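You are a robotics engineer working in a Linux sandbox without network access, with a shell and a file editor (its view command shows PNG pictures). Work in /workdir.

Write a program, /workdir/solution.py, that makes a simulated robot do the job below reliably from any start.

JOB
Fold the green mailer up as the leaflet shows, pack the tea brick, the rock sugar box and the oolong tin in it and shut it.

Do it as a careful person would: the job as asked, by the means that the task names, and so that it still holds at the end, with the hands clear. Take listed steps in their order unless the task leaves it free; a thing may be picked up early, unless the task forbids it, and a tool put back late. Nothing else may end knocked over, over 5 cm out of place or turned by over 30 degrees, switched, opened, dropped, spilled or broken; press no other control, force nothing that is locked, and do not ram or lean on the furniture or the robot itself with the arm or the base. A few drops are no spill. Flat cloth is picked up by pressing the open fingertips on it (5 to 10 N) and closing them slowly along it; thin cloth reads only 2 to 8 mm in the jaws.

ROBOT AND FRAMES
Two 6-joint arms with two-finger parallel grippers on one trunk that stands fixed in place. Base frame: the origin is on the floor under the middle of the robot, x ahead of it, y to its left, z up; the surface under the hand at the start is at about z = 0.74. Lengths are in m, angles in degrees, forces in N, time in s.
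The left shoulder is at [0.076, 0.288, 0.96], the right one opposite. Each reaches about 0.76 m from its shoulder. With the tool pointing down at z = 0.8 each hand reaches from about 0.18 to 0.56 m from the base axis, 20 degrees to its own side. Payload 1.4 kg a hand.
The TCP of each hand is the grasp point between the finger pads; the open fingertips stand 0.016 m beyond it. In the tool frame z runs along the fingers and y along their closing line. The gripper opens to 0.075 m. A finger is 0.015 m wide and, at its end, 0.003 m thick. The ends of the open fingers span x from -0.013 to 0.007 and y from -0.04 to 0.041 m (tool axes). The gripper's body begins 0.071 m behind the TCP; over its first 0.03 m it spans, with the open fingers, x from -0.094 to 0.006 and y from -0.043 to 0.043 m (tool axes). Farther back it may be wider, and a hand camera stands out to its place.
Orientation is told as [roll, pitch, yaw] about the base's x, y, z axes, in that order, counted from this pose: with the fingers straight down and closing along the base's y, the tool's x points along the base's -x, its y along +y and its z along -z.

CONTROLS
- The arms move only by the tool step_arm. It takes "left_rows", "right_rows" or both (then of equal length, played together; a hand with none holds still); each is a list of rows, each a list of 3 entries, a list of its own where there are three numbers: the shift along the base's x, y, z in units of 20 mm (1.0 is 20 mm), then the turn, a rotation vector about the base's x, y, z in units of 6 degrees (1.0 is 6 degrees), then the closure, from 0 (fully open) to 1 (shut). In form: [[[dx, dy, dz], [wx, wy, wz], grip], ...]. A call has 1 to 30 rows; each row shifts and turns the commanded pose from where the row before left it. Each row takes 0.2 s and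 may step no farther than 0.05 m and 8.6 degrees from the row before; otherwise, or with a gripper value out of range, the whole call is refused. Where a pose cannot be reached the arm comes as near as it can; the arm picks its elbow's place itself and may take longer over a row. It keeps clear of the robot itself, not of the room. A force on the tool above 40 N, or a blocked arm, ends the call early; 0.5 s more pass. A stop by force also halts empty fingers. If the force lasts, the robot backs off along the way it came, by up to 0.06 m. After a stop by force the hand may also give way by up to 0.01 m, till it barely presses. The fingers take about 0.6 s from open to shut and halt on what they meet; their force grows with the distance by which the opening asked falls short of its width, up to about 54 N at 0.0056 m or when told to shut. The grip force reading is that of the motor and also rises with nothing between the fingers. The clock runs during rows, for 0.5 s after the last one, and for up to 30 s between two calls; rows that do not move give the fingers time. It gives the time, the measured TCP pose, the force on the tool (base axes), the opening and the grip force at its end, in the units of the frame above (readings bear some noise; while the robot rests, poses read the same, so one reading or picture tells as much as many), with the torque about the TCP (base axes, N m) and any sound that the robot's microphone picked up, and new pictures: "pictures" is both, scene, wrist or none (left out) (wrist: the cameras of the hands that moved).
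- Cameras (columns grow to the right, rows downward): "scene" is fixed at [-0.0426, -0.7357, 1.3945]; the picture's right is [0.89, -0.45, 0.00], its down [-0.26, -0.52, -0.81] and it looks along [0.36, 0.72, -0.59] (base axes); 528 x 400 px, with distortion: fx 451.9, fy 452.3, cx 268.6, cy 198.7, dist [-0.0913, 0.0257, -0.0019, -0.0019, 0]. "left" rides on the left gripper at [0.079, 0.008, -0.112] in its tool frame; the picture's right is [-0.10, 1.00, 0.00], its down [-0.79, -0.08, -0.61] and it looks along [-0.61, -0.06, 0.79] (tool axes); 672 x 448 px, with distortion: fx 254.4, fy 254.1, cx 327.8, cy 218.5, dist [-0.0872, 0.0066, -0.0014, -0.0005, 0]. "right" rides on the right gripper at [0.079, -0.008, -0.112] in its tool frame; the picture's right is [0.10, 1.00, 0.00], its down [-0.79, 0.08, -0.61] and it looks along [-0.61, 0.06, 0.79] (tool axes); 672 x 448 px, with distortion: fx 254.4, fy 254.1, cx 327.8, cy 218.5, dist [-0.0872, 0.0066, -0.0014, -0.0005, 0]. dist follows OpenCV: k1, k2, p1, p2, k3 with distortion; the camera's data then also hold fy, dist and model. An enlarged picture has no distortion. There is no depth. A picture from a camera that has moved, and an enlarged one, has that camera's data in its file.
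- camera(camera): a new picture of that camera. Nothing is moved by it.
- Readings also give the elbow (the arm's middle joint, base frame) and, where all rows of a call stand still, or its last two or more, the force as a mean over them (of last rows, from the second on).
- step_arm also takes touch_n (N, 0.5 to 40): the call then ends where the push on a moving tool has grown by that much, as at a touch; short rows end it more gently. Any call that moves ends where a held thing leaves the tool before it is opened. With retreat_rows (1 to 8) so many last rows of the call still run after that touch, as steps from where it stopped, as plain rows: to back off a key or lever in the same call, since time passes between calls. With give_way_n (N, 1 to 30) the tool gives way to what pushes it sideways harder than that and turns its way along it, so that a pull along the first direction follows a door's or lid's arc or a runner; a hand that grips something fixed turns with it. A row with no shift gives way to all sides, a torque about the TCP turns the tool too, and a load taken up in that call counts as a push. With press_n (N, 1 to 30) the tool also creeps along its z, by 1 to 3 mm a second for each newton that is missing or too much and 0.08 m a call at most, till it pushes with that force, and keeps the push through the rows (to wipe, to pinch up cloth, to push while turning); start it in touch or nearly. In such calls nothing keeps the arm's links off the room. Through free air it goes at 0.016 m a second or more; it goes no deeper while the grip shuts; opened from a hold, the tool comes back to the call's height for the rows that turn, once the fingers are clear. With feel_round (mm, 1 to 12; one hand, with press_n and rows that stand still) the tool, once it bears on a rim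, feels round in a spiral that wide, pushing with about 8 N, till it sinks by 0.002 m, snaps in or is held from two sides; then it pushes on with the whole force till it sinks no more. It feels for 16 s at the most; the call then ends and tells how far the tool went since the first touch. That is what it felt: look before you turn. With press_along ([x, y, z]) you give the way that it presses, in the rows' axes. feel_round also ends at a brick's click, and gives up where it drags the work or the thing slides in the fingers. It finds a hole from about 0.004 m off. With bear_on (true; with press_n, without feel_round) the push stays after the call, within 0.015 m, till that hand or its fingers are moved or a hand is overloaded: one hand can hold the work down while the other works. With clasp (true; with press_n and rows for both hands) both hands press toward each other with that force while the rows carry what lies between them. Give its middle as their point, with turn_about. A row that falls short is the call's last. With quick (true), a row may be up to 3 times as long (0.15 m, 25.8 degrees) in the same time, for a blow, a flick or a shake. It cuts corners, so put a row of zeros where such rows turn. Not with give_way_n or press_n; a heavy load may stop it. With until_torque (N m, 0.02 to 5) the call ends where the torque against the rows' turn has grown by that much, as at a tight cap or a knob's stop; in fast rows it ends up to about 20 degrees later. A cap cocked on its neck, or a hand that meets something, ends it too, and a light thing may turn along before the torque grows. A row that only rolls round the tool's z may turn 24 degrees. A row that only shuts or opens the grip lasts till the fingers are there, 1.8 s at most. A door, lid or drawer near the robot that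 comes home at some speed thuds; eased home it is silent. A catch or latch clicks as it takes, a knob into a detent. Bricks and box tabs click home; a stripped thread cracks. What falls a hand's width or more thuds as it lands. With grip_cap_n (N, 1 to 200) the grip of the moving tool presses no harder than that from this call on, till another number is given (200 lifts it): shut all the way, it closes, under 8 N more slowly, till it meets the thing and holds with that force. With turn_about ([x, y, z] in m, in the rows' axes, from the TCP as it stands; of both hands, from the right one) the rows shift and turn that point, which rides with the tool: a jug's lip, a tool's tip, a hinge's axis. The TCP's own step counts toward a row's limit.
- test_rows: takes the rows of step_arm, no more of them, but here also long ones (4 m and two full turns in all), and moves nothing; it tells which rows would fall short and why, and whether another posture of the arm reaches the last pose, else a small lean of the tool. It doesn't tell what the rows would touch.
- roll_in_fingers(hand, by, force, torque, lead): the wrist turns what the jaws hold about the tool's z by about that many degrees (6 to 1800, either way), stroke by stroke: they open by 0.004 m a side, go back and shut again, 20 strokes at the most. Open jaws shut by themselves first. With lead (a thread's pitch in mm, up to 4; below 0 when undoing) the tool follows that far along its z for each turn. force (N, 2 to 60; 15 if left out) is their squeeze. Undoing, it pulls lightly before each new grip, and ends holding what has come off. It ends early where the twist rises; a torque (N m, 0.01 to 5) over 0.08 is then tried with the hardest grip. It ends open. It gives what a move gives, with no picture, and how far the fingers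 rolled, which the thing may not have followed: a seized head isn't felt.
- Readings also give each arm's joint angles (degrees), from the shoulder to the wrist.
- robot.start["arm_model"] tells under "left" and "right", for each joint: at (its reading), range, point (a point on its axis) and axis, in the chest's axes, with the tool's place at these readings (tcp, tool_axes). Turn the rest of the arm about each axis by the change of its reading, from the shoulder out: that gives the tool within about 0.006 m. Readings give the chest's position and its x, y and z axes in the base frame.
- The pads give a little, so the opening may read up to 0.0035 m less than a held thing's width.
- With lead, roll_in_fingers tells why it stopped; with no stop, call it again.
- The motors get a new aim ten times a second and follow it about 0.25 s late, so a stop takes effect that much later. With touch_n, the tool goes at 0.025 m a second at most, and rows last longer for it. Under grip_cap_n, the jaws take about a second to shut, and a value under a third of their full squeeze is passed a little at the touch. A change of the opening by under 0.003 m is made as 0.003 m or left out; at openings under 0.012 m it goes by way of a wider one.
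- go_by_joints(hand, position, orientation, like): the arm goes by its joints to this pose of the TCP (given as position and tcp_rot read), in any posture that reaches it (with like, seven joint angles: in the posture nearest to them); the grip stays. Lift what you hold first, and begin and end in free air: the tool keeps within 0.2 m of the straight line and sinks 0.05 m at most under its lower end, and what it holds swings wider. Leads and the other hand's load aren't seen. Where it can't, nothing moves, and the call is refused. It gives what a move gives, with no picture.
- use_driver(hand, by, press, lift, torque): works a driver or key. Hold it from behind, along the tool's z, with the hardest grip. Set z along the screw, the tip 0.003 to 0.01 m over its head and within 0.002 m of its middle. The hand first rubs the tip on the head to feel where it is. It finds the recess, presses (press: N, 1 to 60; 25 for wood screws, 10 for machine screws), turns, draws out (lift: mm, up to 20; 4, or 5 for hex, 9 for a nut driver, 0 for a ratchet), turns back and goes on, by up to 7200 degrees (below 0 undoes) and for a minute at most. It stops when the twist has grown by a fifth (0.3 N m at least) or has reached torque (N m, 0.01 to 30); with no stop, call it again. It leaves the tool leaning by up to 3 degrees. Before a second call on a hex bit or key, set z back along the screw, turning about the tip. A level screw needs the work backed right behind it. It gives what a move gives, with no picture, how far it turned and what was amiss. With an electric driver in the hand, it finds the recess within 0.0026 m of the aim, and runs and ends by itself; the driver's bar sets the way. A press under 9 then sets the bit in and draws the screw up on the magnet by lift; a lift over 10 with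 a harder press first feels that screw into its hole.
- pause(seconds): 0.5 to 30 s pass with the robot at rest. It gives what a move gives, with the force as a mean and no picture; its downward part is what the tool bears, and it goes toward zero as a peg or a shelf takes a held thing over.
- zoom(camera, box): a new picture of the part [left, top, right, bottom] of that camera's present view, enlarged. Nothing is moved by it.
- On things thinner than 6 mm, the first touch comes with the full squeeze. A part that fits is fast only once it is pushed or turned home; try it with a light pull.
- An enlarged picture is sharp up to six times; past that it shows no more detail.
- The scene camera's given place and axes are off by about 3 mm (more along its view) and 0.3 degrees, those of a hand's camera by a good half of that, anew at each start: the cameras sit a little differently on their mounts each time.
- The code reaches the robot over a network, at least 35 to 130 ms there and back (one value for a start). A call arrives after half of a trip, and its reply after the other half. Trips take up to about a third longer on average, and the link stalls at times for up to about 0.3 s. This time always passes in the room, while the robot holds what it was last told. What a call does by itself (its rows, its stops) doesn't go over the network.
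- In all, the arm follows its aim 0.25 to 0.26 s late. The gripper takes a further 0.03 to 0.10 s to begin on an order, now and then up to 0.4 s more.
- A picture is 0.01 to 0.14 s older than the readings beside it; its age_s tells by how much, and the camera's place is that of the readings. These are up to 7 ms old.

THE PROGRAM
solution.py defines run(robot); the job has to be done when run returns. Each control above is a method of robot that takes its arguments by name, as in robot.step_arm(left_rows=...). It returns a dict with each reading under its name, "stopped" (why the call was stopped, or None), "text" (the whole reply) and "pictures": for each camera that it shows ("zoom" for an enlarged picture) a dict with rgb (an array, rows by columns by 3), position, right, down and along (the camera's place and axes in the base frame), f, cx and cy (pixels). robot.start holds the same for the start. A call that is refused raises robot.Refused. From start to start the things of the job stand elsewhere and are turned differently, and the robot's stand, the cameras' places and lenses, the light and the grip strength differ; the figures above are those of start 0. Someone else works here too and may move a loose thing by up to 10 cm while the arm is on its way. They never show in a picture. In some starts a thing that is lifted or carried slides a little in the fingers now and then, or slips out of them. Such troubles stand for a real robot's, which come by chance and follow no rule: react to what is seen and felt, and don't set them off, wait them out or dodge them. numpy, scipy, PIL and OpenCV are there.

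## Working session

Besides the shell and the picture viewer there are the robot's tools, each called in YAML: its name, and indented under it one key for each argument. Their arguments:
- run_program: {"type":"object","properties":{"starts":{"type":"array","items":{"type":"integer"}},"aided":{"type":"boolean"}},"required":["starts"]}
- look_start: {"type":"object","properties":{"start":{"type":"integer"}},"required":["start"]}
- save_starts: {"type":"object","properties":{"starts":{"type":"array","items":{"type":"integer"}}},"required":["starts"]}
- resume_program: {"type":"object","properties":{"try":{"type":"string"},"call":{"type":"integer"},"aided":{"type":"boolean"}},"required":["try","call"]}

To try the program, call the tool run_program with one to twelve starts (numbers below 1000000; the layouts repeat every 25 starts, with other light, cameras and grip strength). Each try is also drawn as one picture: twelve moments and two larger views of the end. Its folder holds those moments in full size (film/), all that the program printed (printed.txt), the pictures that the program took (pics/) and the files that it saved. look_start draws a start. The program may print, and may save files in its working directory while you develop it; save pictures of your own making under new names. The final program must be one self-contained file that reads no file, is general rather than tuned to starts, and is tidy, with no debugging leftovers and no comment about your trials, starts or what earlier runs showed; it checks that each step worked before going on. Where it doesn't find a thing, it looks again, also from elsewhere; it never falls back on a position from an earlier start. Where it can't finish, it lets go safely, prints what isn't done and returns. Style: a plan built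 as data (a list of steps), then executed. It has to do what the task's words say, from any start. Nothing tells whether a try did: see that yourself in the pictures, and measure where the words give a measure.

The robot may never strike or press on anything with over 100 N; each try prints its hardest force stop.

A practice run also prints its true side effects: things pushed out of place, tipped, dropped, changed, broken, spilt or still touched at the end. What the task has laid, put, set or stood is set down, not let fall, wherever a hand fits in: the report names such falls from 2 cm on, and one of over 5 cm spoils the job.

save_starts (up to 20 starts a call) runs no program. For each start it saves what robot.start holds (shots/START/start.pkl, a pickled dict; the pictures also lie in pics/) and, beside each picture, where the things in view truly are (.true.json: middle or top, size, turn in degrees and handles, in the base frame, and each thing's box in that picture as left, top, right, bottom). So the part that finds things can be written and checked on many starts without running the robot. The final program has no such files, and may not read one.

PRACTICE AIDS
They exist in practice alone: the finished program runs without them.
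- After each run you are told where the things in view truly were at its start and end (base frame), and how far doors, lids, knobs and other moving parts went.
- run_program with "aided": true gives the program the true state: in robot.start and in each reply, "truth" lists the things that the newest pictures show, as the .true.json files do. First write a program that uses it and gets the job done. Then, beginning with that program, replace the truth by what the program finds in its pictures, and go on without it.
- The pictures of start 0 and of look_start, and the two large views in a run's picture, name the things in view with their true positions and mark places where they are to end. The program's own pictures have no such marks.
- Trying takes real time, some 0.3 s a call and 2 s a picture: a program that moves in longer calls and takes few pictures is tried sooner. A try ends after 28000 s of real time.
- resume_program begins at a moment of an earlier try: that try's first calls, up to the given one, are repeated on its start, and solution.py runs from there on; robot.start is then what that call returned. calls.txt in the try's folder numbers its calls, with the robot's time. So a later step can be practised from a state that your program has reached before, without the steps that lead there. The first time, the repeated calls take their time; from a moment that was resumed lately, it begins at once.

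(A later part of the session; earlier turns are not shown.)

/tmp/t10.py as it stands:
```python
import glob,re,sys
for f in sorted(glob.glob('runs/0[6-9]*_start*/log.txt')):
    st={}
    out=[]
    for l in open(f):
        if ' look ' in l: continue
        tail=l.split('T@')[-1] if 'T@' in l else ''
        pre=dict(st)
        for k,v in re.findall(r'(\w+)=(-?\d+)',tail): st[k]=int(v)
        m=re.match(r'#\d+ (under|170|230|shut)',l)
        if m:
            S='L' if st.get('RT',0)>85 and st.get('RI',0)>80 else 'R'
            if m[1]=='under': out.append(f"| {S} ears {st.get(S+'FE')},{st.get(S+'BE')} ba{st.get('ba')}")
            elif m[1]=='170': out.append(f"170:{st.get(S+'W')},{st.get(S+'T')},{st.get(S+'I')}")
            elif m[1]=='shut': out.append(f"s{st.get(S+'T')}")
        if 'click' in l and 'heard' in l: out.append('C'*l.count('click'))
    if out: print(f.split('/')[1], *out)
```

run_program:
  starts: [2,24,112,107,110,120,100,104,106,108]
  aided: true

```text
start 2: the program ran to its end; ended at 1422 s after 584 calls; force stops 0; side effects: none; picture: runs/078_start2/film.png
truly, at the start (base frame, m): green mailer middle [0.373, 0.136, 0.741], turned -124.0 degrees; tea brick middle [0.568, -0.159, 0.749], turned -163.0 degrees; green mailer inside top [0.376, 0.134, 0.743], turned -124.0 degrees; rock sugar box middle [0.437, -0.325, 0.75], turned 177.0 degrees; oolong tin middle [0.417, 0.387, 0.75], turned 107.0 degrees; green mailer front wall middle [0.3, 0.185, 0.741], turned to 0.0 degrees (shut 90.0, open 0.0); green mailer right front ear middle [0.233, 0.084, 0.741], turned to -0.0 degrees (shut 90.0, open 0.0); green mailer right outer wall middle [0.302, 0.03, 0.741], turned to -0.0 degrees (shut 90.0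, open 0.0); green mailer right inner wall middle [0.266, -0.023, 0.741], turned to 0.0 degrees (shut 90.0, open 0.0); green mailer left front ear middle [0.368, 0.285, 0.741], turned to -0.0 degrees (shut 90.0, open 0.0); green mailer right wall top middle [0.284, 0.003, 0.741], turned to 0.0 degrees (shut 90.0, open 0.0); green mailer back wall middle [0.446, 0.087, 0.741], turned to -0.0 degrees (shut 90.0, open 0.0); green mailer left outer wall middle [0.443, 0.242, 0.741], turned to -0.0 degrees (shut 90.0, open 0.0); green mailer right back ear middle [0.378, -0.012, 0.741], turned to 0.0 degrees (shut 90.0, open 0.0); green mailer left wall top middle [0.461, 0.269, 0.741], turned to 0.0 degrees (shut 90.0, open 0.0); green mailer left back ear middle [0.512, 0.189, 0.741], turned to 0.0 degrees (shut 90.0, open 0.0)
truly, at the end (base frame, m): green mailer left wall top middle [0.434, 0.102, 0.799], turned to 93.2 degrees (shut 90.0, open 0.0); green mailer left outer wall middle [0.434, 0.106, 0.771], turned to 89.5 degrees (shut 90.0, open 0.0); green mailer left lid wing middle [0.434, 0.094, 0.776], turned to 88.9 degrees (shut 90.0, open 0.0); green mailer left inner wall middle [0.434, 0.098, 0.771], turned to 86.1 degrees (shut 90.0, open 0.0); green mailer right wall top middle [0.441, -0.088, 0.799], turned to 92.7 degrees (shut 90.0, open 0.0); green mailer right outer wall middle [0.441, -0.091, 0.771], turned to 89.5 degrees (shut 90.0, open 0.0); green mailer right lid wing middle [0.44, -0.08, 0.776], turned to 88.9 degrees (shut 90.0, open 0.0); green mailer right inner wall middle [0.44, -0.084, 0.771], turned to 86.6 degrees (shut 90.0, open 0.0); green mailer lid middle [0.438, 0.007, 0.797], turned to 91.1 degrees (shut 90.0, open 0.0);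 green mailer front wall middle [0.378, 0.005, 0.77], turned to 89.1 degrees (shut 90.0, open 0.0)
truly, parts that move: green mailer front wall turns from 90 (shut) to 0 (open) degrees: 0 at the start, 0 to 158.7 on the way, 89.1 at the end; green mailer right front ear turns from 90 (shut) to 0 (open) degrees: -0 at the start, -70.2 to 159.9 on the way, 89.5 at the end; green mailer right outer wall turns from 90 (shut) to 0 (open) degrees: -0 at the start, -0 to 90.5 on the way, 89.5 at the end; green mailer right inner wall turns from 90 (shut) to 0 (open) degrees: 0 at the start, 0 to 108.7 on the way, 86.6 at the end; green mailer left front ear turns from 90 (shut) to 0 (open) degrees: -0 at the start, -70.2 to 168.6 on the way, 89.5 at the end; green mailer right wall top turns from 90 (shut) to 0 (open) degrees: 0 at the start, 0 to 99.2 on the way, 92.7 at the end; green mailer back wall turns from 90 (shut) to 0 (open) degrees: -0 at the start, -0.4 to 143.3 on the way, 91.3 at the end; green mailer left outer wall turns from 90 (shut) to 0 (open) degrees: -0 at the start, -0 to 90.5 on the way, 89.5 at the end
set aside what is in the way: the arm stopped: stopped in row 3 (right hand): the held thing left the tool; the commanded pose is now the measured one
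END fr=89 ba=91 li=91 fl=89 LFE=90 LBE=90 LW=90 LT=93 LI=86 LG=89 RFE=90 RBE=90 RW=90 RT=93 RI=87 RG=89

start 24: the program ran to its end; ended at 1447 s after 608 calls; force stops 0; side effects: none; picture: runs/078_start24/film.png
truly, at the start (base frame, m): green mailer middle [0.373, -0.167, 0.741], turned -84.0 degrees; tea brick middle [0.636, -0.333, 0.749], turned 62.0 degrees; green mailer inside top [0.377, -0.167, 0.743], turned -84.0 degrees; rock sugar box middle [0.321, -0.464, 0.75], turned -94.0 degrees; oolong tin middle [0.36, 0.15, 0.75], turned -103.0 degrees; green mailer left front ear middle [0.275, -0.056, 0.741], turned to -0.0 degrees (shut 90.0, open 0.0); green mailer left wall top middle [0.357, -0.008, 0.741], turned to 0.0 degrees (shut 90.0, open 0.0); green mailer left outer wall middle [0.361, -0.041, 0.741], turned to -0.0 degrees (shut 90.0, open 0.0); green mailer left inner wall middle [0.354, 0.023, 0.741], turned to 0.0 degrees (shut 90.0, open 0.0); green mailer front wall middle [0.286, -0.176, 0.741], turned to 0.0 degrees (shut 90.0, open 0.0); green mailer right front ear middle [0.299, -0.297, 0.741], turned to -0.0 degrees (shut 90.0, open 0.0); green mailer left back ear middle [0.448, -0.038, 0.741], turned to 0.0 degrees (shut 90.0, open 0.0); green mailer right outer wall middle [0.386, -0.294, 0.741], turned to -0.0 degrees (shut 90.0, open 0.0); green mailer right wall top middle [0.389, -0.327, 0.741], turned to 0.0 degrees (shut 90.0, open 0.0); green mailer right inner wall middle [0.393, -0.358, 0.741], turned to 0.0 degrees (shut 90.0, open 0.0); green mailer back wall middle [0.461, -0.159, 0.741], turned to -0.0 degrees (shut 90.0, open 0.0)
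truly, at the end (base frame, m): green mailer left wall top middle [0.418, 0.104, 0.799], turned to 93.6 degrees (shut 90.0, open 0.0); green mailer right wall top middle [0.427, -0.086, 0.799], turned to 92.3 degrees (shut 90.0, open 0.0); green mailer left outer wall middle [0.418, 0.107, 0.771], turned to 89.5 degrees (shut 90.0, open 0.0); green mailer right outer wall middle [0.427, -0.09, 0.771], turned to 89.5 degrees (shut 90.0, open 0.0); green mailer left lid wing middle [0.419, 0.096, 0.776], turned to 88.9 degrees (shut 90.0, open 0.0); green mailer right lid wing middle [0.427, -0.078, 0.776], turned to 88.9 degrees (shut 90.0, open 0.0); green mailer left inner wall middle [0.418, 0.1, 0.771], turned to 85.7 degrees (shut 90.0, open 0.0); green mailer right inner wall middle [0.427, -0.082, 0.771], turned to 86.9 degrees (shut 90.0, open 0.0); green mailer lid middle [0.423, 0.009, 0.797], turned to 91.3 degrees (shut 90.0, open 0.0); green mailer front wall middle [0.363, 0.006, 0.77], turned to 89.2 degrees (shut 90.0, open 0.0)
truly, parts that move: green mailer left front ear turns from 90 (shut) to 0 (open) degrees: -0 at the start, -49.9 to 162.3 on the way, 89.5 at the end; green mailer left wall top turns from 90 (shut) to 0 (open) degrees: 0 at the start, 0 to 98.3 on the way, 93.6 at the end; green mailer left outer wall turns from 90 (shut) to 0 (open) degrees: -0 at the start, -0 to 90.4 on the way, 89.5 at the end; green mailer left inner wall turns from 90 (shut) to 0 (open) degrees: 0 at the start, 0 to 104.4 on the way, 85.7 at the end; green mailer front wall turns from 90 (shut) to 0 (open) degrees: 0 at the start, 0 to 152.8 on the way, 89.2 at the end; green mailer right front ear turns from 90 (shut) to 0 (open) degrees: -0 at the start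, -49.9 to 157.7 on the way, 89.5 at the end; green mailer left back ear turns from 90 (shut) to 0 (open) degrees: 0 at the start, -19 to 156 on the way, 89.5 at the end; green mailer right outer wall turns from 90 (shut) to 0 (open) degrees: -0 at the start, -0 to 90.5 on the way, 89.5 at the end
END fr=89 ba=91 li=91 fl=88 LFE=90 LBE=90 LW=90 LT=94 LI=86 LG=89 RFE=90 RBE=90 RW=90 RT=92 RI=87 RG=89

start 112: the program ran to its end; ended at 1364 s after 553 calls; force stops 0; side effects: none; picture: runs/078_start112/film.png
truly, at the start (base frame, m): green mailer middle [0.436, -0.062, 0.741], turned -20.0 degrees; tea brick middle [0.296, -0.271, 0.749], turned 143.0 degrees; green mailer inside top [0.437, -0.059, 0.743], turned -20.0 degrees; rock sugar box middle [0.453, -0.312, 0.75], turned -87.0 degrees; oolong tin middle [0.36, 0.334, 0.75], turned -117.0 degrees; green mailer left back ear middle [0.351, 0.06, 0.741], turned to 0.0 degrees (shut 90.0, open 0.0); green mailer left lid wing middle [0.393, 0.14, 0.741], turned to 0.0 degrees (shut 90.0, open 0.0); green mailer left wall top middle [0.286, -0.009, 0.741], turned to 0.0 degrees (shut 90.0, open 0.0); green mailer left inner wall middle [0.256, 0.002, 0.741], turned to 0.0 degrees (shut 90.0, open 0.0); green mailer left outer wall middle [0.316, -0.019, 0.741], turned to -0.0 degrees (shut 90.0, open 0.0); green mailer back wall middle [0.466, 0.021, 0.741], turned to -0.0 degrees (shut 90.0, open 0.0); green mailer lid middle [0.495, 0.102, 0.741], turned to -0.0 degrees (shut 90.0, open 0.0); green mailer left front ear middle [0.293, -0.103, 0.741], turned to -0.0 degrees (shut 90.0, open 0.0); green mailer front wall middle [0.407, -0.145, 0.741], turned to 0.0 degrees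 (shut 90.0, open 0.0); green mailer tuck flap middle [0.523, 0.18, 0.741], turned to -0.0 degrees (shut 90.0, open 0.0); green mailer right lid wing middle [0.597, 0.067, 0.741], turned to 0.0 degrees (shut 90.0, open 0.0)
truly, at the end (base frame, m): green mailer right wall top middle [0.443, -0.107, 0.799], turned to 92.3 degrees (shut 90.0, open 0.0); green mailer left wall top middle [0.449, 0.083, 0.799], turned to 93.1 degrees (shut 90.0, open 0.0); green mailer right outer wall middle [0.443, -0.11, 0.771], turned to 89.5 degrees (shut 90.0, open 0.0); green mailer left outer wall middle [0.449, 0.087, 0.771], turned to 89.5 degrees (shut 90.0, open 0.0); green mailer right inner wall middle [0.443, -0.103, 0.771], turned to 87.0 degrees (shut 90.0, open 0.0); green mailer left lid wing middle [0.449, 0.075, 0.776], turned to 88.9 degrees (shut 90.0, open 0.0); green mailer left inner wall middle [0.449, 0.079, 0.771], turned to 86.2 degrees (shut 90.0, open 0.0); green mailer lid middle [0.446, -0.012, 0.797], turned to 91.1 degrees (shut 90.0, open 0.0); green mailer front wall middle [0.387, -0.01, 0.77], turned to 89.2 degrees (shut 90.0, open 0.0); green mailer back wall middle [0.504, -0.014, 0.771], turned to 91.2 degrees (shut 90.0, open 0.0)
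truly, parts that move: green mailer left back ear turns from 90 (shut) to 0 (open) degrees: 0 at the start, -17.1 to 159.9 on the way, 89.5 at the end; green mailer left lid wing turns from 90 (shut) to 0 (open) degrees: 0 at the start, -1.7 to 93.9 on the way, 88.9 at the end; green mailer left wall top turns from 90 (shut) to 0 (open) degrees: 0 at the start, 0 to 98.6 on the way, 93.1 at the end; green mailer left inner wall turns from 90 (shut) to 0 (open) degrees: 0 at the start, 0 to 109.6 on the way, 86.2 at the end; green mailer left outer wall turns from 90 (shut) to 0 (open) degrees: -0 at the start, -0 to 90.5 on the way, 89.5 at the end; green mailer back wall turns from 90 (shut) to 0 (open) degrees: -0 at the start, -0.4 to 142.6 on the way, 91.2 at the end; green mailer lid turns from 90 (shut) to 0 (open) degrees: -0 at the start, -4.1 to 91.1 on the way, 91.1 at the end; green mailer left front ear turns from 90 (shut) to 0 (open) degrees: -0 at the start, -69.2 to 162 on the way, 89.5 at the end
END fr=89 ba=91 li=91 fl=89 LFE=90 LBE=90 LW=90 LT=93 LI=86 LG=89 RFE=90 RBE=90 RW=90 RT=92 RI=87 RG=89

start 107: the program ran to its end; ended at 1443 s after 609 calls; force stops 0; side effects: none; picture: runs/078_start107/film.png
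truly, at the start (base frame, m): green mailer middle [0.363, 0.063, 0.741], turned -88.0 degrees; tea brick middle [0.432, -0.21, 0.749], turned -64.0 degrees; green mailer inside top [0.367, 0.063, 0.743], turned -88.0 degrees; rock sugar box middle [0.558, -0.197, 0.75], turned 8.0 degrees; oolong tin middle [0.446, 0.309, 0.75], turned -52.0 degrees; green mailer right inner wall middle [0.371, -0.128, 0.741], turned to 0.0 degrees (shut 90.0, open 0.0); green mailer front wall middle [0.275, 0.06, 0.741], turned to 0.0 degrees (shut 90.0, open 0.0); green mailer right wall top middle [0.369, -0.096, 0.741], turned to 0.0 degrees (shut 90.0, open 0.0); green mailer left front ear middle [0.271, 0.18, 0.741], turned to -0.0 degrees (shut 90.0, open 0.0); green mailer left outer wall middle [0.357, 0.191, 0.741], turned to -0.0 degrees (shut 90.0, open 0.0); green mailer right outer wall middle [0.368, -0.064, 0.741], turned to -0.0 degrees (shut 90.0, open 0.0); green mailer left wall top middle [0.356, 0.223, 0.741], turned to 0.0 degrees (shut 90.0, open 0.0); green mailer right front ear middle [0.281, -0.061, 0.741], turned to -0.0 degrees (shut 90.0, open 0.0); green mailer left inner wall middle [0.354, 0.255, 0.741], turned to 0.0 degrees (shut 90.0, open 0.0); green mailer left back ear middle [0.444, 0.188, 0.741], turned to 0.0 degrees (shut 90.0, open 0.0); green mailer back wall middle [0.451, 0.067, 0.741], turned to -0.0 degrees (shut 90.0, open 0.0)
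truly, at the end (base frame, m): green mailer left wall top middle [0.434, 0.094, 0.799], turned to 92.9 degrees (shut 90.0, open 0.0); green mailer right wall top middle [0.444, -0.096, 0.799], turned to 92.2 degrees (shut 90.0, open 0.0); green mailer left outer wall middle [0.434, 0.098, 0.771], turned to 89.5 degrees (shut 90.0, open 0.0); green mailer left lid wing middle [0.435, 0.087, 0.776], turned to 88.9 degrees (shut 90.0, open 0.0); green mailer left inner wall middle [0.434, 0.091, 0.771], turned to 86.4 degrees (shut 90.0, open 0.0); green mailer right outer wall middle [0.444, -0.099, 0.771], turned to 89.5 degrees (shut 90.0, open 0.0); green mailer right lid wing middle [0.443, -0.088, 0.776], turned to 88.9 degrees (shut 90.0, open 0.0); green mailer right inner wall middle [0.444, -0.092, 0.771], turned to 87.1 degrees (shut 90.0, open 0.0); green mailer lid middle [0.439, -0.001, 0.797], turned to 91.0 degrees (shut 90.0, open 0.0); green mailer front wall middle [0.38, -0.004, 0.77], turned to 89.1 degrees (shut 90.0, open 0.0)
truly, parts that move: green mailer right inner wall turns from 90 (shut) to 0 (open) degrees: 0 at the start, 0 to 110.6 on the way, 87.1 at the end; green mailer front wall turns from 90 (shut) to 0 (open) degrees: 0 at the start, 0 to 157 on the way, 89.1 at the end; green mailer right wall top turns from 90 (shut) to 0 (open) degrees: 0 at the start, 0 to 98.9 on the way, 92.2 at the end; green mailer left front ear turns from 90 (shut) to 0 (open) degrees: -0 at the start, -64.5 to 164.1 on the way, 89.5 at the end; green mailer left outer wall turns from 90 (shut) to 0 (open) degrees: -0 at the start, -0 to 90.5 on the way, 89.5 at the end; green mailer right outer wall turns from 90 (shut) to 0 (open) degrees: -0 at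 the start, -0 to 90.5 on the way, 89.5 at the end; green mailer left wall top turns from 90 (shut) to 0 (open) degrees: 0 at the start, 0 to 99.1 on the way, 92.9 at the end; green mailer right front ear turns from 90 (shut) to 0 (open) degrees: -0 at the start, -64.5 to 159.6 on the way, 89.5 at the end
END fr=89 ba=91 li=91 fl=89 LFE=90 LBE=90 LW=90 LT=93 LI=86 LG=89 RFE=90 RBE=90 RW=90 RT=92 RI=87 RG=89

start 110: the program ran to its end; ended at 1456 s after 596 calls; force stops 0; side effects: none; picture: runs/078_start110/film.png
truly, at the start (base frame, m): green mailer middle [0.506, -0.041, 0.741], turned 45.0 degrees; tea brick middle [0.427, -0.316, 0.749], turned 25.0 degrees; green mailer inside top [0.503, -0.038, 0.743], turned 45.0 degrees; rock sugar box middle [0.437, -0.512, 0.75], turned 30.0 degrees; oolong tin middle [0.579, 0.237, 0.75], turned -28.0 degrees; green mailer tuck flap middle [0.325, 0.142, 0.741], turned to -0.0 degrees (shut 90.0, open 0.0); green mailer right lid wing middle [0.459, 0.16, 0.741], turned to 0.0 degrees (shut 90.0, open 0.0); green mailer lid middle [0.383, 0.083, 0.741], turned to -0.0 degrees (shut 90.0, open 0.0); green mailer right back ear middle [0.531, 0.106, 0.741], turned to 0.0 degrees (shut 90.0, open 0.0)
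truly, at the end (base frame, m): green mailer right wall top middle [0.435, -0.105, 0.799], turned to 92.6 degrees (shut 90.0, open 0.0); green mailer left wall top middle [0.427, 0.086, 0.799], turned to 93.6 degrees (shut 90.0, open 0.0); green mailer right outer wall middle [0.435, -0.108, 0.771], turned to 89.5 degrees (shut 90.0, open 0.0); green mailer left outer wall middle [0.427, 0.089, 0.771], turned to 89.5 degrees (shut 90.0, open 0.0); green mailer right lid wing middle [0.434, -0.097, 0.776], turned to 88.9 degrees (shut 90.0, open 0.0); green mailer left lid wing middle [0.427, 0.078, 0.776], turned to 88.9 degrees (shut 90.0, open 0.0); green mailer right inner wall middle [0.434, -0.101, 0.771], turned to 86.7 degrees (shut 90.0, open 0.0); green mailer left inner wall middle [0.427, 0.082, 0.771], turned to 85.7 degrees (shut 90.0, open 0.0); green mailer lid middle [0.431, -0.009, 0.797], turned to 91.1 degrees (shut 90.0, open 0.0); green mailer front wall middle [0.371, -0.012, 0.77], turned to 89.2 degrees (shut 90.0, open 0.0)
truly, parts that move: green mailer tuck flap turns from 90 (shut) to 0 (open) degrees: -0 at the start, -5.3 to 120.1 on the way, 88.6 at the end; green mailer right lid wing turns from 90 (shut) to 0 (open) degrees: 0 at the start, -1.3 to 92.4 on the way, 88.9 at the end; green mailer lid turns from 90 (shut) to 0 (open) degrees: -0 at the start, -4 to 91.1 on the way, 91.1 at the end; green mailer right back ear turns from 90 (shut) to 0 (open) degrees: 0 at the start, -4.5 to 161.8 on the way, 89.5 at the end; green mailer left inner wall turns from 90 (shut) to 0 (open) degrees: 0 at the start, 0 to 107 on the way, 85.7 at the end; green mailer left wall top turns from 90 (shut) to 0 (open) degrees: 0 at the start, 0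 to 98.2 on the way, 93.6 at the end; green mailer left back ear turns from 90 (shut) to 0 (open) degrees: 0 at the start, -18 to 154.9 on the way, 89.5 at the end; green mailer left outer wall turns from 90 (shut) to 0 (open) degrees: -0 at the start, -0.3 to 90.5 on the way, 89.5 at the end
END fr=89 ba=91 li=91 fl=89 LFE=90 LBE=90 LW=90 LT=94 LI=86 LG=89 RFE=90 RBE=90 RW=90 RT=93 RI=87 RG=89

start 120: the program ran to its end; ended at 1423 s after 582 calls; force stops 0; side effects: none; picture: runs/078_start120/film.png
truly, at the start (base frame, m): green mailer middle [0.387, 0.025, 0.741], turned -178.0 degrees; tea brick middle [0.554, -0.354, 0.749], turned 33.0 degrees; green mailer inside top [0.387, 0.021, 0.743], turned -178.0 degrees; rock sugar box middle [0.374, -0.383, 0.75], turned -19.0 degrees; oolong tin middle [0.314, 0.211, 0.75], turned 109.0 degrees; green mailer right front ear middle [0.263, 0.108, 0.741], turned to -0.0 degrees (shut 90.0, open 0.0); green mailer front wall middle [0.384, 0.112, 0.741], turned to 0.0 degrees (shut 90.0, open 0.0); green mailer right outer wall middle [0.26, 0.021, 0.741], turned to -0.0 degrees (shut 90.0, open 0.0); green mailer right wall top middle [0.227, 0.02, 0.741], turned to -0.0 degrees (shut 90.0, open 0.0); green mailer right inner wall middle [0.195, 0.019, 0.741], turned to -0.0 degrees (shut 90.0, open 0.0); green mailer right back ear middle [0.269, -0.066, 0.741], turned to 0.0 degrees (shut 90.0, open 0.0); green mailer back wall middle [0.39, -0.063, 0.741], turned to -0.0 degrees (shut 90.0, open 0.0); green mailer left front ear middle [0.505, 0.115, 0.741], turned to -0.0 degrees (shut 90.0, open 0.0); green mailer left outer wall middle [0.514, 0.029, 0.741], turned to -0.0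 degrees (shut 90.0, open 0.0); green mailer left wall top middle [0.547, 0.03, 0.741], turned to 0.0 degrees (shut 90.0, open 0.0); green mailer left back ear middle [0.511, -0.058, 0.741], turned to 0.0 degrees (shut 90.0, open 0.0)
truly, at the end (base frame, m): green mailer right wall top middle [0.44, -0.095, 0.799], turned to 92.0 degrees (shut 90.0, open 0.0); green mailer left wall top middle [0.444, 0.095, 0.799], turned to 93.1 degrees (shut 90.0, open 0.0); green mailer right outer wall middle [0.44, -0.099, 0.771], turned to 89.5 degrees (shut 90.0, open 0.0); green mailer right lid wing middle [0.44, -0.088, 0.776], turned to 88.9 degrees (shut 90.0, open 0.0); green mailer right inner wall middle [0.44, -0.091, 0.771], turned to 87.3 degrees (shut 90.0, open 0.0); green mailer left outer wall middle [0.444, 0.098, 0.771], turned to 89.5 degrees (shut 90.0, open 0.0); green mailer left lid wing middle [0.444, 0.087, 0.776], turned to 88.9 degrees (shut 90.0, open 0.0); green mailer left inner wall middle [0.444, 0.091, 0.771], turned to 86.2 degrees (shut 90.0, open 0.0); green mailer lid middle [0.442, 0.0, 0.797], turned to 91.2 degrees (shut 90.0, open 0.0); green mailer front wall middle [0.382, 0.001, 0.77], turned to 89.2 degrees (shut 90.0, open 0.0)
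truly, parts that move: green mailer right front ear turns from 90 (shut) to 0 (open) degrees: -0 at the start, -74.6 to 162.1 on the way, 89.5 at the end; green mailer front wall turns from 90 (shut) to 0 (open) degrees: 0 at the start, 0 to 160 on the way, 89.2 at the end; green mailer right outer wall turns from 90 (shut) to 0 (open) degrees: -0 at the start, -0 to 90.5 on the way, 89.5 at the end; green mailer right wall top turns from 90 (shut) to 0 (open) degrees: -0 at the start, -0 to 98.3 on the way, 92 at the end; green mailer right inner wall turns from 90 (shut) to 0 (open) degrees: -0 at the start, -0 to 110.2 on the way, 87.3 at the end; green mailer right back ear turns from 90 (shut) to 0 (open) degrees: 0 at the start, -16.6 to 168.1 on the way, 89.5 at the end; green mailer back wall turns from 90 (shut) to 0 (open) degrees: -0 at the start, -0.1 to 142.5 on the way, 91.3 at the end; green mailer left front ear turns from 90 (shut) to 0 (open) degrees: -0 at the start, -74.6 to 168 on the way, 89.5 at the end
pack the oolong tin: the oolong tin isn't in the jaws
END fr=89 ba=91 li=91 fl=88 LFE=90 LBE=90 LW=90 LT=93 LI=86 LG=89 RFE=90 RBE=90 RW=90 RT=92 RI=87 RG=89

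start 100: the program ran to its end; ended at 1626 s after 642 calls; force stops 0; side effects: none; picture: runs/078_start100/film.png
truly, at the start (base frame, m): green mailer middle [0.4, -0.02, 0.741], turned -37.0 degrees; tea brick middle [0.267, -0.202, 0.749], turned -67.0 degrees; green mailer inside top [0.402, -0.017, 0.743], turned -37.0 degrees; rock sugar box middle [0.354, -0.346, 0.75], turned 63.0 degrees; oolong tin middle [0.271, 0.373, 0.75], turned -1.0 degrees; green mailer left back ear middle [0.354, 0.122, 0.741], turned to 0.0 degrees (shut 90.0, open 0.0); green mailer left outer wall middle [0.297, 0.056, 0.741], turned to -0.0 degrees (shut 90.0, open 0.0); green mailer left wall top middle [0.271, 0.075, 0.741], turned to 0.0 degrees (shut 90.0, open 0.0); green mailer left inner wall middle [0.246, 0.094, 0.741], turned to 0.0 degrees (shut 90.0, open 0.0); green mailer left lid wing middle [0.417, 0.185, 0.741], turned to 0.0 degrees (shut 90.0, open 0.0); green mailer back wall middle [0.452, 0.051, 0.741], turned to -0.0 degrees (shut 90.0, open 0.0); green mailer left front ear middle [0.251, -0.018, 0.741], turned to -0.0 degrees (shut 90.0, open 0.0); green mailer lid middle [0.504, 0.12, 0.741], turned to -0.0 degrees (shut 90.0, open 0.0); green mailer front wall middle [0.347, -0.091, 0.741], turned to 0.0 degrees (shut 90.0, open 0.0); green mailer right front ear middle [0.445, -0.162, 0.741], turned to -0.0 degrees (shut 90.0, open 0.0); green mailer tuck flap middle [0.553, 0.186, 0.741], turned to -0.0 degrees (shut 90.0, open 0.0)
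truly, at the end (base frame, m): green mailer right wall top middle [0.434, -0.113, 0.799], turned to 90.6 degrees (shut 90.0, open 0.0); green mailer left wall top middle [0.437, 0.078, 0.799], turned to 93.7 degrees (shut 90.0, open 0.0); green mailer right outer wall middle [0.434, -0.116, 0.771], turned to 89.5 degrees (shut 90.0, open 0.0); green mailer left outer wall middle [0.437, 0.081, 0.771], turned to 89.5 degrees (shut 90.0, open 0.0); green mailer left lid wing middle [0.437, 0.07, 0.776], turned to 88.9 degrees (shut 90.0, open 0.0); green mailer right inner wall middle [0.434, -0.109, 0.771], turned to 88.7 degrees (shut 90.0, open 0.0); green mailer left inner wall middle [0.437, 0.074, 0.771], turned to 85.6 degrees (shut 90.0, open 0.0); green mailer lid middle [0.436, -0.018, 0.797], turned to 91.2 degrees (shut 90.0, open 0.0); green mailer front wall middle [0.376, -0.017, 0.77], turned to 89.2 degrees (shut 90.0, open 0.0)
truly, parts that move: green mailer left back ear turns from 90 (shut) to 0 (open) degrees: 0 at the start, -21.5 to 172 on the way, 89.5 at the end; green mailer left outer wall turns from 90 (shut) to 0 (open) degrees: -0 at the start, -0 to 90.5 on the way, 89.5 at the end; green mailer left wall top turns from 90 (shut) to 0 (open) degrees: 0 at the start, 0 to 99.4 on the way, 93.7 at the end; green mailer left inner wall turns from 90 (shut) to 0 (open) degrees: 0 at the start, -1.1 to 106.4 on the way, 85.6 at the end; green mailer left lid wing turns from 90 (shut) to 0 (open) degrees: 0 at the start, -1.3 to 94.9 on the way, 88.9 at the end; green mailer back wall turns from 90 (shut) to 0 (open) degrees: -0 at the start, -0.1 to 144.2 on the way, 91.3 at the end; green mailer left front ear turns from 90 (shut) to 0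 (open) degrees: -0 at the start, -74.2 to 165.1 on the way, 89.5 at the end; green mailer lid turns from 90 (shut) to 0 (open) degrees: -0 at the start, -6 to 91.2 on the way, 91.2 at the end
roll the left side wall over till it clicks: the inner wall sprang back
END fr=89 ba=91 li=91 fl=88 LFE=90 LBE=90 LW=90 LT=94 LI=86 LG=89 RFE=90 RBE=90 RW=90 RT=91 RI=89 RG=89

start 104: the program ran to its end; ended at 1525 s after 639 calls; force stops 0; side effects: none; picture: runs/078_start104/film.png
truly, at the start (base frame, m): green mailer middle [0.446, 0.029, 0.741], turned -128.0 degrees; tea brick middle [0.437, -0.287, 0.749], turned -113.0 degrees; green mailer inside top [0.449, 0.027, 0.743], turned -128.0 degrees; rock sugar box middle [0.363, -0.252, 0.75], turned 88.0 degrees; oolong tin middle [0.494, 0.299, 0.75], turned -98.0 degrees; green mailer right inner wall middle [0.329, -0.123, 0.741], turned to 0.0 degrees (shut 90.0, open 0.0); green mailer right wall top middle [0.348, -0.097, 0.741], turned to 0.0 degrees (shut 90.0, open 0.0); green mailer front wall middle [0.376, 0.083, 0.741], turned to 0.0 degrees (shut 90.0, open 0.0); green mailer right outer wall middle [0.368, -0.072, 0.741], turned to -0.0 degrees (shut 90.0, open 0.0); green mailer right front ear middle [0.303, -0.014, 0.741], turned to -0.0 degrees (shut 90.0, open 0.0); green mailer right back ear middle [0.441, -0.119, 0.741], turned to 0.0 degrees (shut 90.0, open 0.0); green mailer left front ear middle [0.451, 0.178, 0.741], turned to -0.0 degrees (shut 90.0, open 0.0); green mailer left outer wall middle [0.523, 0.131, 0.741], turned to -0.0 degrees (shut 90.0, open 0.0); green mailer right lid wing middle [0.519, -0.163, 0.741], turned to 0.0 degrees (shut 90.0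, open 0.0); green mailer back wall middle [0.516, -0.024, 0.741], turned to -0.0 degrees (shut 90.0, open 0.0); green mailer left wall top middle [0.543, 0.156, 0.741], turned to 0.0 degrees (shut 90.0, open 0.0)
truly, at the end (base frame, m): green mailer left wall top middle [0.426, 0.082, 0.799], turned to 93.0 degrees (shut 90.0, open 0.0); green mailer right wall top middle [0.431, -0.108, 0.799], turned to 92.7 degrees (shut 90.0, open 0.0); green mailer left outer wall middle [0.426, 0.085, 0.771], turned to 89.5 degrees (shut 90.0, open 0.0); green mailer right outer wall middle [0.431, -0.112, 0.771], turned to 89.5 degrees (shut 90.0, open 0.0); green mailer left lid wing middle [0.426, 0.074, 0.776], turned to 88.9 degrees (shut 90.0, open 0.0); green mailer right lid wing middle [0.431, -0.101, 0.776], turned to 88.9 degrees (shut 90.0, open 0.0); green mailer left inner wall middle [0.426, 0.078, 0.771], turned to 86.2 degrees (shut 90.0, open 0.0); green mailer right inner wall middle [0.431, -0.105, 0.771], turned to 86.6 degrees (shut 90.0, open 0.0); green mailer lid middle [0.429, -0.013, 0.797], turned to 91.2 degrees (shut 90.0, open 0.0); green mailer front wall middle [0.369, -0.015, 0.77], turned to 89.2 degrees (shut 90.0, open 0.0)
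truly, parts that move: green mailer right inner wall turns from 90 (shut) to 0 (open) degrees: 0 at the start, 0 to 100.5 on the way, 86.6 at the end; green mailer right wall top turns from 90 (shut) to 0 (open) degrees: 0 at the start, 0 to 99 on the way, 92.7 at the end; green mailer front wall turns from 90 (shut) to 0 (open) degrees: 0 at the start, 0 to 160.3 on the way, 89.2 at the end; green mailer right outer wall turns from 90 (shut) to 0 (open) degrees: -0 at the start, -0 to 90.4 on the way, 89.5 at the end; green mailer right front ear turns from 90 (shut) to 0 (open) degrees: -0 at the start, -75.2 to 156 on the way, 89.5 at the end; green mailer right back ear turns from 90 (shut) to 0 (open) degrees: 0 at the start, -22.5 to 166.1 on the way, 89.5 at the end; green mailer left front ear turns from 90 (shut) to 0 (open) degrees: -0 at the start, -75.2 to 168.3 on the way, 89.5 at the end; green mailer left outer wall turns from 90 (shut) to 0 (open) degrees: -0 at the start, -0 to 90.5 on the way, 89.5 at the end
set aside what is in the way: the arm stopped: stopped in row 11 (right hand): the held thing left the tool; the commanded pose is now the measured one
END fr=89 ba=91 li=91 fl=88 LFE=90 LBE=90 LW=90 LT=93 LI=86 LG=89 RFE=90 RBE=90 RW=90 RT=93 RI=87 RG=89

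start 106: the program ran to its end; ended at 1478 s after 608 calls; force stops 1, the hardest at 40 N; side effects: none; picture: runs/078_start106/film.png
truly, at the start (base frame, m): green mailer middle [0.406, -0.004, 0.741], turned -107.0 degrees; tea brick middle [0.388, -0.309, 0.749], turned -31.0 degrees; green mailer inside top [0.41, -0.005, 0.743], turned -107.0 degrees; rock sugar box middle [0.511, -0.383, 0.75], turned 25.0 degrees; oolong tin middle [0.313, 0.193, 0.75], turned -149.0 degrees; green mailer right inner wall middle [0.351, -0.187, 0.741], turned to 0.0 degrees (shut 90.0, open 0.0); green mailer right wall top middle [0.36, -0.157, 0.741], turned to 0.0 degrees (shut 90.0, open 0.0); green mailer right outer wall middle [0.37, -0.126, 0.741], turned to -0.0 degrees (shut 90.0, open 0.0); green mailer right front ear middle [0.288, -0.095, 0.741], turned to -0.0 degrees (shut 90.0, open 0.0); green mailer front wall middle [0.322, 0.021, 0.741], turned to 0.0 degrees (shut 90.0, open 0.0); green mailer right back ear middle [0.455, -0.144, 0.741], turned to 0.0 degrees (shut 90.0, open 0.0); green mailer left front ear middle [0.358, 0.137, 0.741], turned to -0.0 degrees (shut 90.0, open 0.0); green mailer right lid wing middle [0.544, -0.158, 0.741], turned to 0.0 degrees (shut 90.0, open 0.0); green mailer left outer wall middle [0.443, 0.119, 0.741], turned to -0.0 degrees (shut 90.0, open 0.0); green mailer back wall middle [0.491, -0.029, 0.741], turned to -0.0 degrees (shut 90.0, open 0.0); green mailer left wall top middle [0.452, 0.15, 0.741], turned to 0.0 degrees (shut 90.0, open 0.0)
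truly, at the end (base frame, m): green mailer left wall top middle [0.421, 0.096, 0.799], turned to 93.5 degrees (shut 90.0, open 0.0); green mailer right wall top middle [0.416, -0.094, 0.799], turned to 92.6 degrees (shut 90.0, open 0.0); green mailer left outer wall middle [0.421, 0.1, 0.771], turned to 89.5 degrees (shut 90.0, open 0.0); green mailer right outer wall middle [0.416, -0.097, 0.771], turned to 89.5 degrees (shut 90.0, open 0.0); green mailer left lid wing middle [0.421, 0.088, 0.776], turned to 88.9 degrees (shut 90.0, open 0.0); green mailer right lid wing middle [0.416, -0.086, 0.776], turned to 88.9 degrees (shut 90.0, open 0.0); green mailer left inner wall middle [0.421, 0.092, 0.771], turned to 85.8 degrees (shut 90.0, open 0.0); green mailer right inner wall middle [0.416, -0.09, 0.771], turned to 86.7 degrees (shut 90.0, open 0.0); green mailer lid middle [0.419, 0.001, 0.797], turned to 91.0 degrees (shut 90.0, open 0.0); green mailer front wall middle [0.359, 0.003, 0.77], turned to 89.1 degrees (shut 90.0, open 0.0); green mailer back wall middle [0.477, -0.001, 0.771], turned to 91.3 degrees (shut 90.0, open 0.0)
truly, parts that move: green mailer right inner wall turns from 90 (shut) to 0 (open) degrees: 0 at the start, 0 to 104.7 on the way, 86.7 at the end; green mailer right wall top turns from 90 (shut) to 0 (open) degrees: 0 at the start, 0 to 99.1 on the way, 92.6 at the end; green mailer right outer wall turns from 90 (shut) to 0 (open) degrees: -0 at the start, -0 to 90.4 on the way, 89.5 at the end; green mailer right front ear turns from 90 (shut) to 0 (open) degrees: -0 at the start, -75.3 to 162.5 on the way, 89.5 at the end; green mailer front wall turns from 90 (shut) to 0 (open) degrees: 0 at the start, 0 to 160.3 on the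 way, 89.1 at the end; green mailer right back ear turns from 90 (shut) to 0 (open) degrees: 0 at the start, -24.3 to 166.7 on the way, 89.5 at the end; green mailer left front ear turns from 90 (shut) to 0 (open) degrees: -0 at the start, -75.3 to 166.1 on the way, 89.5 at the end; green mailer right lid wing turns from 90 (shut) to 0 (open) degrees: 0 at the start, -0.3 to 92.7 on the way, 88.9 at the end
roll the right side wall over till it clicks: the arm stopped: stopped in row 5 (left hand): the force on the tool passed its limit at 40 N (the readings are from after the stop); the commanded pose i
END fr=89 ba=91 li=91 fl=89 LFE=90 LBE=90 LW=90 LT=94 LI=86 LG=89 RFE=90 RBE=90 RW=90 RT=93 RI=87 RG=89

start 108: the program ran to its end; ended at 1493 s after 618 calls; force stops 0; side effects: none; picture: runs/078_start108/film.png
truly, at the start (base frame, m): green mailer middle [0.512, -0.031, 0.741], turned 64.0 degrees; tea brick middle [0.487, -0.304, 0.749], turned 40.0 degrees; green mailer inside top [0.509, -0.03, 0.743], turned 64.0 degrees; rock sugar box middle [0.628, -0.33, 0.75], turned 55.0 degrees; oolong tin middle [0.509, 0.254, 0.75], turned 13.0 degrees; green mailer tuck flap middle [0.282, 0.083, 0.741], turned to -0.0 degrees (shut 90.0, open 0.0); green mailer lid middle [0.356, 0.046, 0.741], turned to -0.0 degrees (shut 90.0, open 0.0); green mailer right lid wing middle [0.403, 0.144, 0.741], turned to 0.0 degrees (shut 90.0, open 0.0); green mailer back wall middle [0.433, 0.008, 0.741], turned to -0.0 degrees (shut 90.0, open 0.0); green mailer left lid wing middle [0.307, -0.05, 0.741], turned to 0.0 degrees (shut 90.0, open 0.0); green mailer right back ear middle [0.488, 0.116, 0.741], turned to 0.0 degrees (shut 90.0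, open 0.0); green mailer left back ear middle [0.381, -0.101, 0.741], turned to 0.0 degrees (shut 90.0, open 0.0); green mailer right outer wall middle [0.569, 0.083, 0.741], turned to -0.0 degrees (shut 90.0, open 0.0); green mailer right wall top middle [0.583, 0.112, 0.741], turned to 0.0 degrees (shut 90.0, open 0.0); green mailer right inner wall middle [0.597, 0.14, 0.741], turned to 0.0 degrees (shut 90.0, open 0.0); green mailer left outer wall middle [0.455, -0.146, 0.741], turned to -0.0 degrees (shut 90.0, open 0.0)
truly, at the end (base frame, m): green mailer left wall top middle [0.41, 0.102, 0.799], turned to 93.5 degrees (shut 90.0, open 0.0); green mailer right wall top middle [0.425, -0.087, 0.799], turned to 92.0 degrees (shut 90.0, open 0.0); green mailer left outer wall middle [0.41, 0.106, 0.771], turned to 89.5 degrees (shut 90.0, open 0.0); green mailer right outer wall middle [0.426, -0.091, 0.771], turned to 89.5 degrees (shut 90.0, open 0.0); green mailer left lid wing middle [0.411, 0.095, 0.776], turned to 88.9 degrees (shut 90.0, open 0.0); green mailer left inner wall middle [0.411, 0.099, 0.771], turned to 85.7 degrees (shut 90.0, open 0.0); green mailer right lid wing middle [0.425, -0.08, 0.776], turned to 88.9 degrees (shut 90.0, open 0.0); green mailer right inner wall middle [0.425, -0.084, 0.771], turned to 87.3 degrees (shut 90.0, open 0.0); green mailer lid middle [0.418, 0.008, 0.797], turned to 91.1 degrees (shut 90.0, open 0.0); green mailer front wall middle [0.359, 0.003, 0.77], turned to 89.2 degrees (shut 90.0, open 0.0)
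truly, parts that move: green mailer tuck flap turns from 90 (shut) to 0 (open) degrees: -0 at the start, -4.8 to 117.9 on the way, 88.6 at the end; green mailer lid turns from 90 (shut) to 0 (open) degrees: -0 at the start, -5.2 to 91.1 on the way, 91.1 at the end; green mailer right lid wing turns from 90 (shut) to 0 (open) degrees: 0 at the start, -2 to 92.8 on the way, 88.9 at the end; green mailer back wall turns from 90 (shut) to 0 (open) degrees: -0 at the start, -0.2 to 143.2 on the way, 91.3 at the end; green mailer left lid wing turns from 90 (shut) to 0 (open) degrees: 0 at the start, -0.9 to 92.2 on the way, 88.9 at the end; green mailer right back ear turns from 90 (shut) to 0 (open) degrees: 0 at the start, -5.3 to 162.3 on the way, 89.5 at the end; green mailer left back ear turns from 90 (shut) to 0 (open) degrees: 0 at the start, -18.7 to 157.1 on the way, 89.5 at the end; green mailer right outer wall turns from 90 (shut) to 0 (open) degrees: -0 at the start, -0 to 90.5 on the way, 89.5 at the end
set aside what is in the way: the tea brick isn't in the jaws
END fr=89 ba=91 li=91 fl=89 LFE=90 LBE=90 LW=90 LT=94 LI=86 LG=89 RFE=90 RBE=90 RW=90 RT=92 RI=87 RG=89
```

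```bash
cd /workdir; mkdir -p backup; cp -r src backup/src_078
python3 /tmp/t10.py | grep "^078"; grep -h "JUMP\|DRIFT" runs/078_*/log.txt | cut -c1-130; echo; grep -B7 -A9 "passed its limit" runs/078_start106/log.txt | cut -c1-150 | head -24; echo; grep -B4 -A4 "isn't in the jaws" runs/078_start{120,108}/log.txt -h | cut -c1-150
```

```text
078_start100 | R ears 81,83 ba73 170:90,62,14 s69 CC s79 | L ears 67,87 ba90 170:None,25,-1 s25 | L ears 91,95 ba88 170:90,70,10 s74 CC s94
078_start104 | R ears 81,87 ba75 170:90,61,14 CC s80 | L ears 88,81 ba91 170:90,62,13 s70 CC s79 s93
078_start106 | R ears 85,87 ba75 170:90,62,14 CC s80 | L ears 85,79 ba92 170:90,62,13 s72 CC s94
078_start107 | R ears 81,84 ba68 170:90,53,19 s70 CC s80 | L ears 86,81 ba88 170:90,61,13 s72 CC s93
078_start108 | R ears 88,85 ba69 170:90,54,19 s71 CC | L ears 87,82 ba88 170:90,64,13 s71 CC s94
078_start110 | R ears 82,84 ba70 170:90,55,18 s69 s79 CC | L ears 86,82 ba88 170:90,61,13 s73 CC s94
078_start112 | R ears 80,86 ba69 170:90,54,20 s72 CC | L ears 84,84 ba88 170:89,66,13 s71 CC s93
078_start120 | R ears 84,86 ba69 170:90,54,20 s70 CC s81 | L ears 88,80 ba90 170:90,66,13 s71 CC s93
078_start2 | R ears 82,89 ba76 170:90,63,14 s72 CC | L ears 88,79 ba90 170:90,60,13 s73 CC s93
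078_start24 | R ears 81,77 ba73 170:90,58,13 s74 CC | L ears 85,80 ba88 170:90,62,13 s76 CC s94
#463 DRIFT right [-5.8  3.8 -5.8] 0.8 [-0.8  0.7  1.8] [0.6, 0.5, 0.0]
#499 DRIFT right [-6.  -0.7 -3.9] 1.2 [-0.1 -0.5  2.2] [-1.2, -0.8, -0.1]
#500 DRIFT right [-5.1 -3.2 -7.7] 0.8 [-0.1 -0.5  2.2] [0.0, -0.2, 0.5]
#458 DRIFT right [ 3.3 -0.4  8. ] 0.7 [0.3 2.2 3.3] [-0.3, 0.8, 0.5]
#112 DRIFT right [ 6.1 -0.1  4. ] 0.3 [ 3.2 -1.8  2.9] [-0.6, 0.7, 0.2]
#426 JUMP tea brick [0.636, -0.333, 0.749] -> [0.552, -0.355, 0.749]

#328 [15] set the box straight (0s) @430,1,-92 | T@427,-3,-92
#336 under T@421,-3,-93 t19 fr=54 ba=75
#339 170 T@423,-3,-93 fr=89 RFE=90 RBE=99 RW=90 RT=62 RI=14
#350 squared [-0.9  1.3 -2.5] T@425,-3,-92 ba=89 LFE=85 LBE=79 RBE=90 RT=67 RI=10
#351 205 [-0.8 -2.2 -0.6] T@425,-3,-92 fr=88 RW=86 RT=93 RI=20
#352 230 [-1.3 -1.7 -2.7] T@425,-5,-92 fr=87 RW=90 RT=99 RI=38
#354 raised [-33.5  16.5   8.5] T@425,-3,-92 RW=89 RT=97 RI=54
  #355 stopped: stopped in row 5 (left hand): the force on the tool passed its limit at 40 N (the readings are from a
roll the right side wall over till it clicks: the arm stopped: stopped in row 5 (left hand): the force on the tool passed its limit at 40 N (the readi
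#364 look s648 m0.10 d [2.4 4.5] 0.8 fr:83/87 LFE:78/85 RFE:102/90 RBE:83/90 RW:94/90 RT:44/78 RI:95/101
#371 squared [ 1.3 -1.   1.3] T@425,0,-93 ba=91 LBE=78 RT=80 RI=99
  #372 heard: click, click
#372 205 [-8.7 -8.4 -9.3] T@425,0,-93 fr=88
#373 230 [ -8.6  -8.7 -10.3] T@425,0,-93
#375 raised [-30.7  15.5  10.7] T@425,0,-93
#376 shut 8.6 [-32.1   5.1  10.1] T@425,4,-94 LBE=79 RW=90 RI=100
#378 rolled 9.9 [-33.4   4.6   8.5] 4.9 T@425,4,-94
#380 open T@425,5,-94 RI=99

#448 [20] pack the rock sugar box (1s) @431,-3,-93 | T@443,1,-92
   items  brick[47.   0.6 12. ]y89t0 box[-6.  -1.2 13. ]y89t0
#454 hover [-3.4  1.   0. ] 0.0 T@443,1,-92
#460 gripped 0.0 of 53 [-2.  -1.2 -1.8] T@443,1,-92
pack the oolong tin: the oolong tin isn't in the jaws
#470 look s446 m0.26 d [-12.4  -4.7] -0.8 
#475 hover [ 2.5 -3.   0. ] 0.0 T@443,1,-92
#479 gripped 52.2 of 53 [-0.  -0.7  0.1] T@443,1,-92
#488 down [0.6 0.1 1. ] T@443,1,-92
--
#33 [1] gauge the arms (2s) @518,-40,63 | T@512,-31,64
#50 hover [ -1.4 -12.7   0. ] -1.5 T@512,-31,64
#52 hover [-0.  -0.9  0. ] 0.1 T@512,-31,64
#58 gripped 0.0 of 45 [-2.8 -1.2 -2.4] T@512,-31,64
set aside what is in the way: the tea brick isn't in the jaws
#68 look s547 m0.08 d [ 5.4 -9.9] -1.0 
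#74 hover [ -0.9 -12.2   0. ] -0.0 T@512,-31,64
#79 hover [ 0.3 -0.4  0. ] 0.0 T@512,-31,64
#82 gripped 44.7 of 45 [-1.9  0.5 -2.5] T@512,-31,64
```

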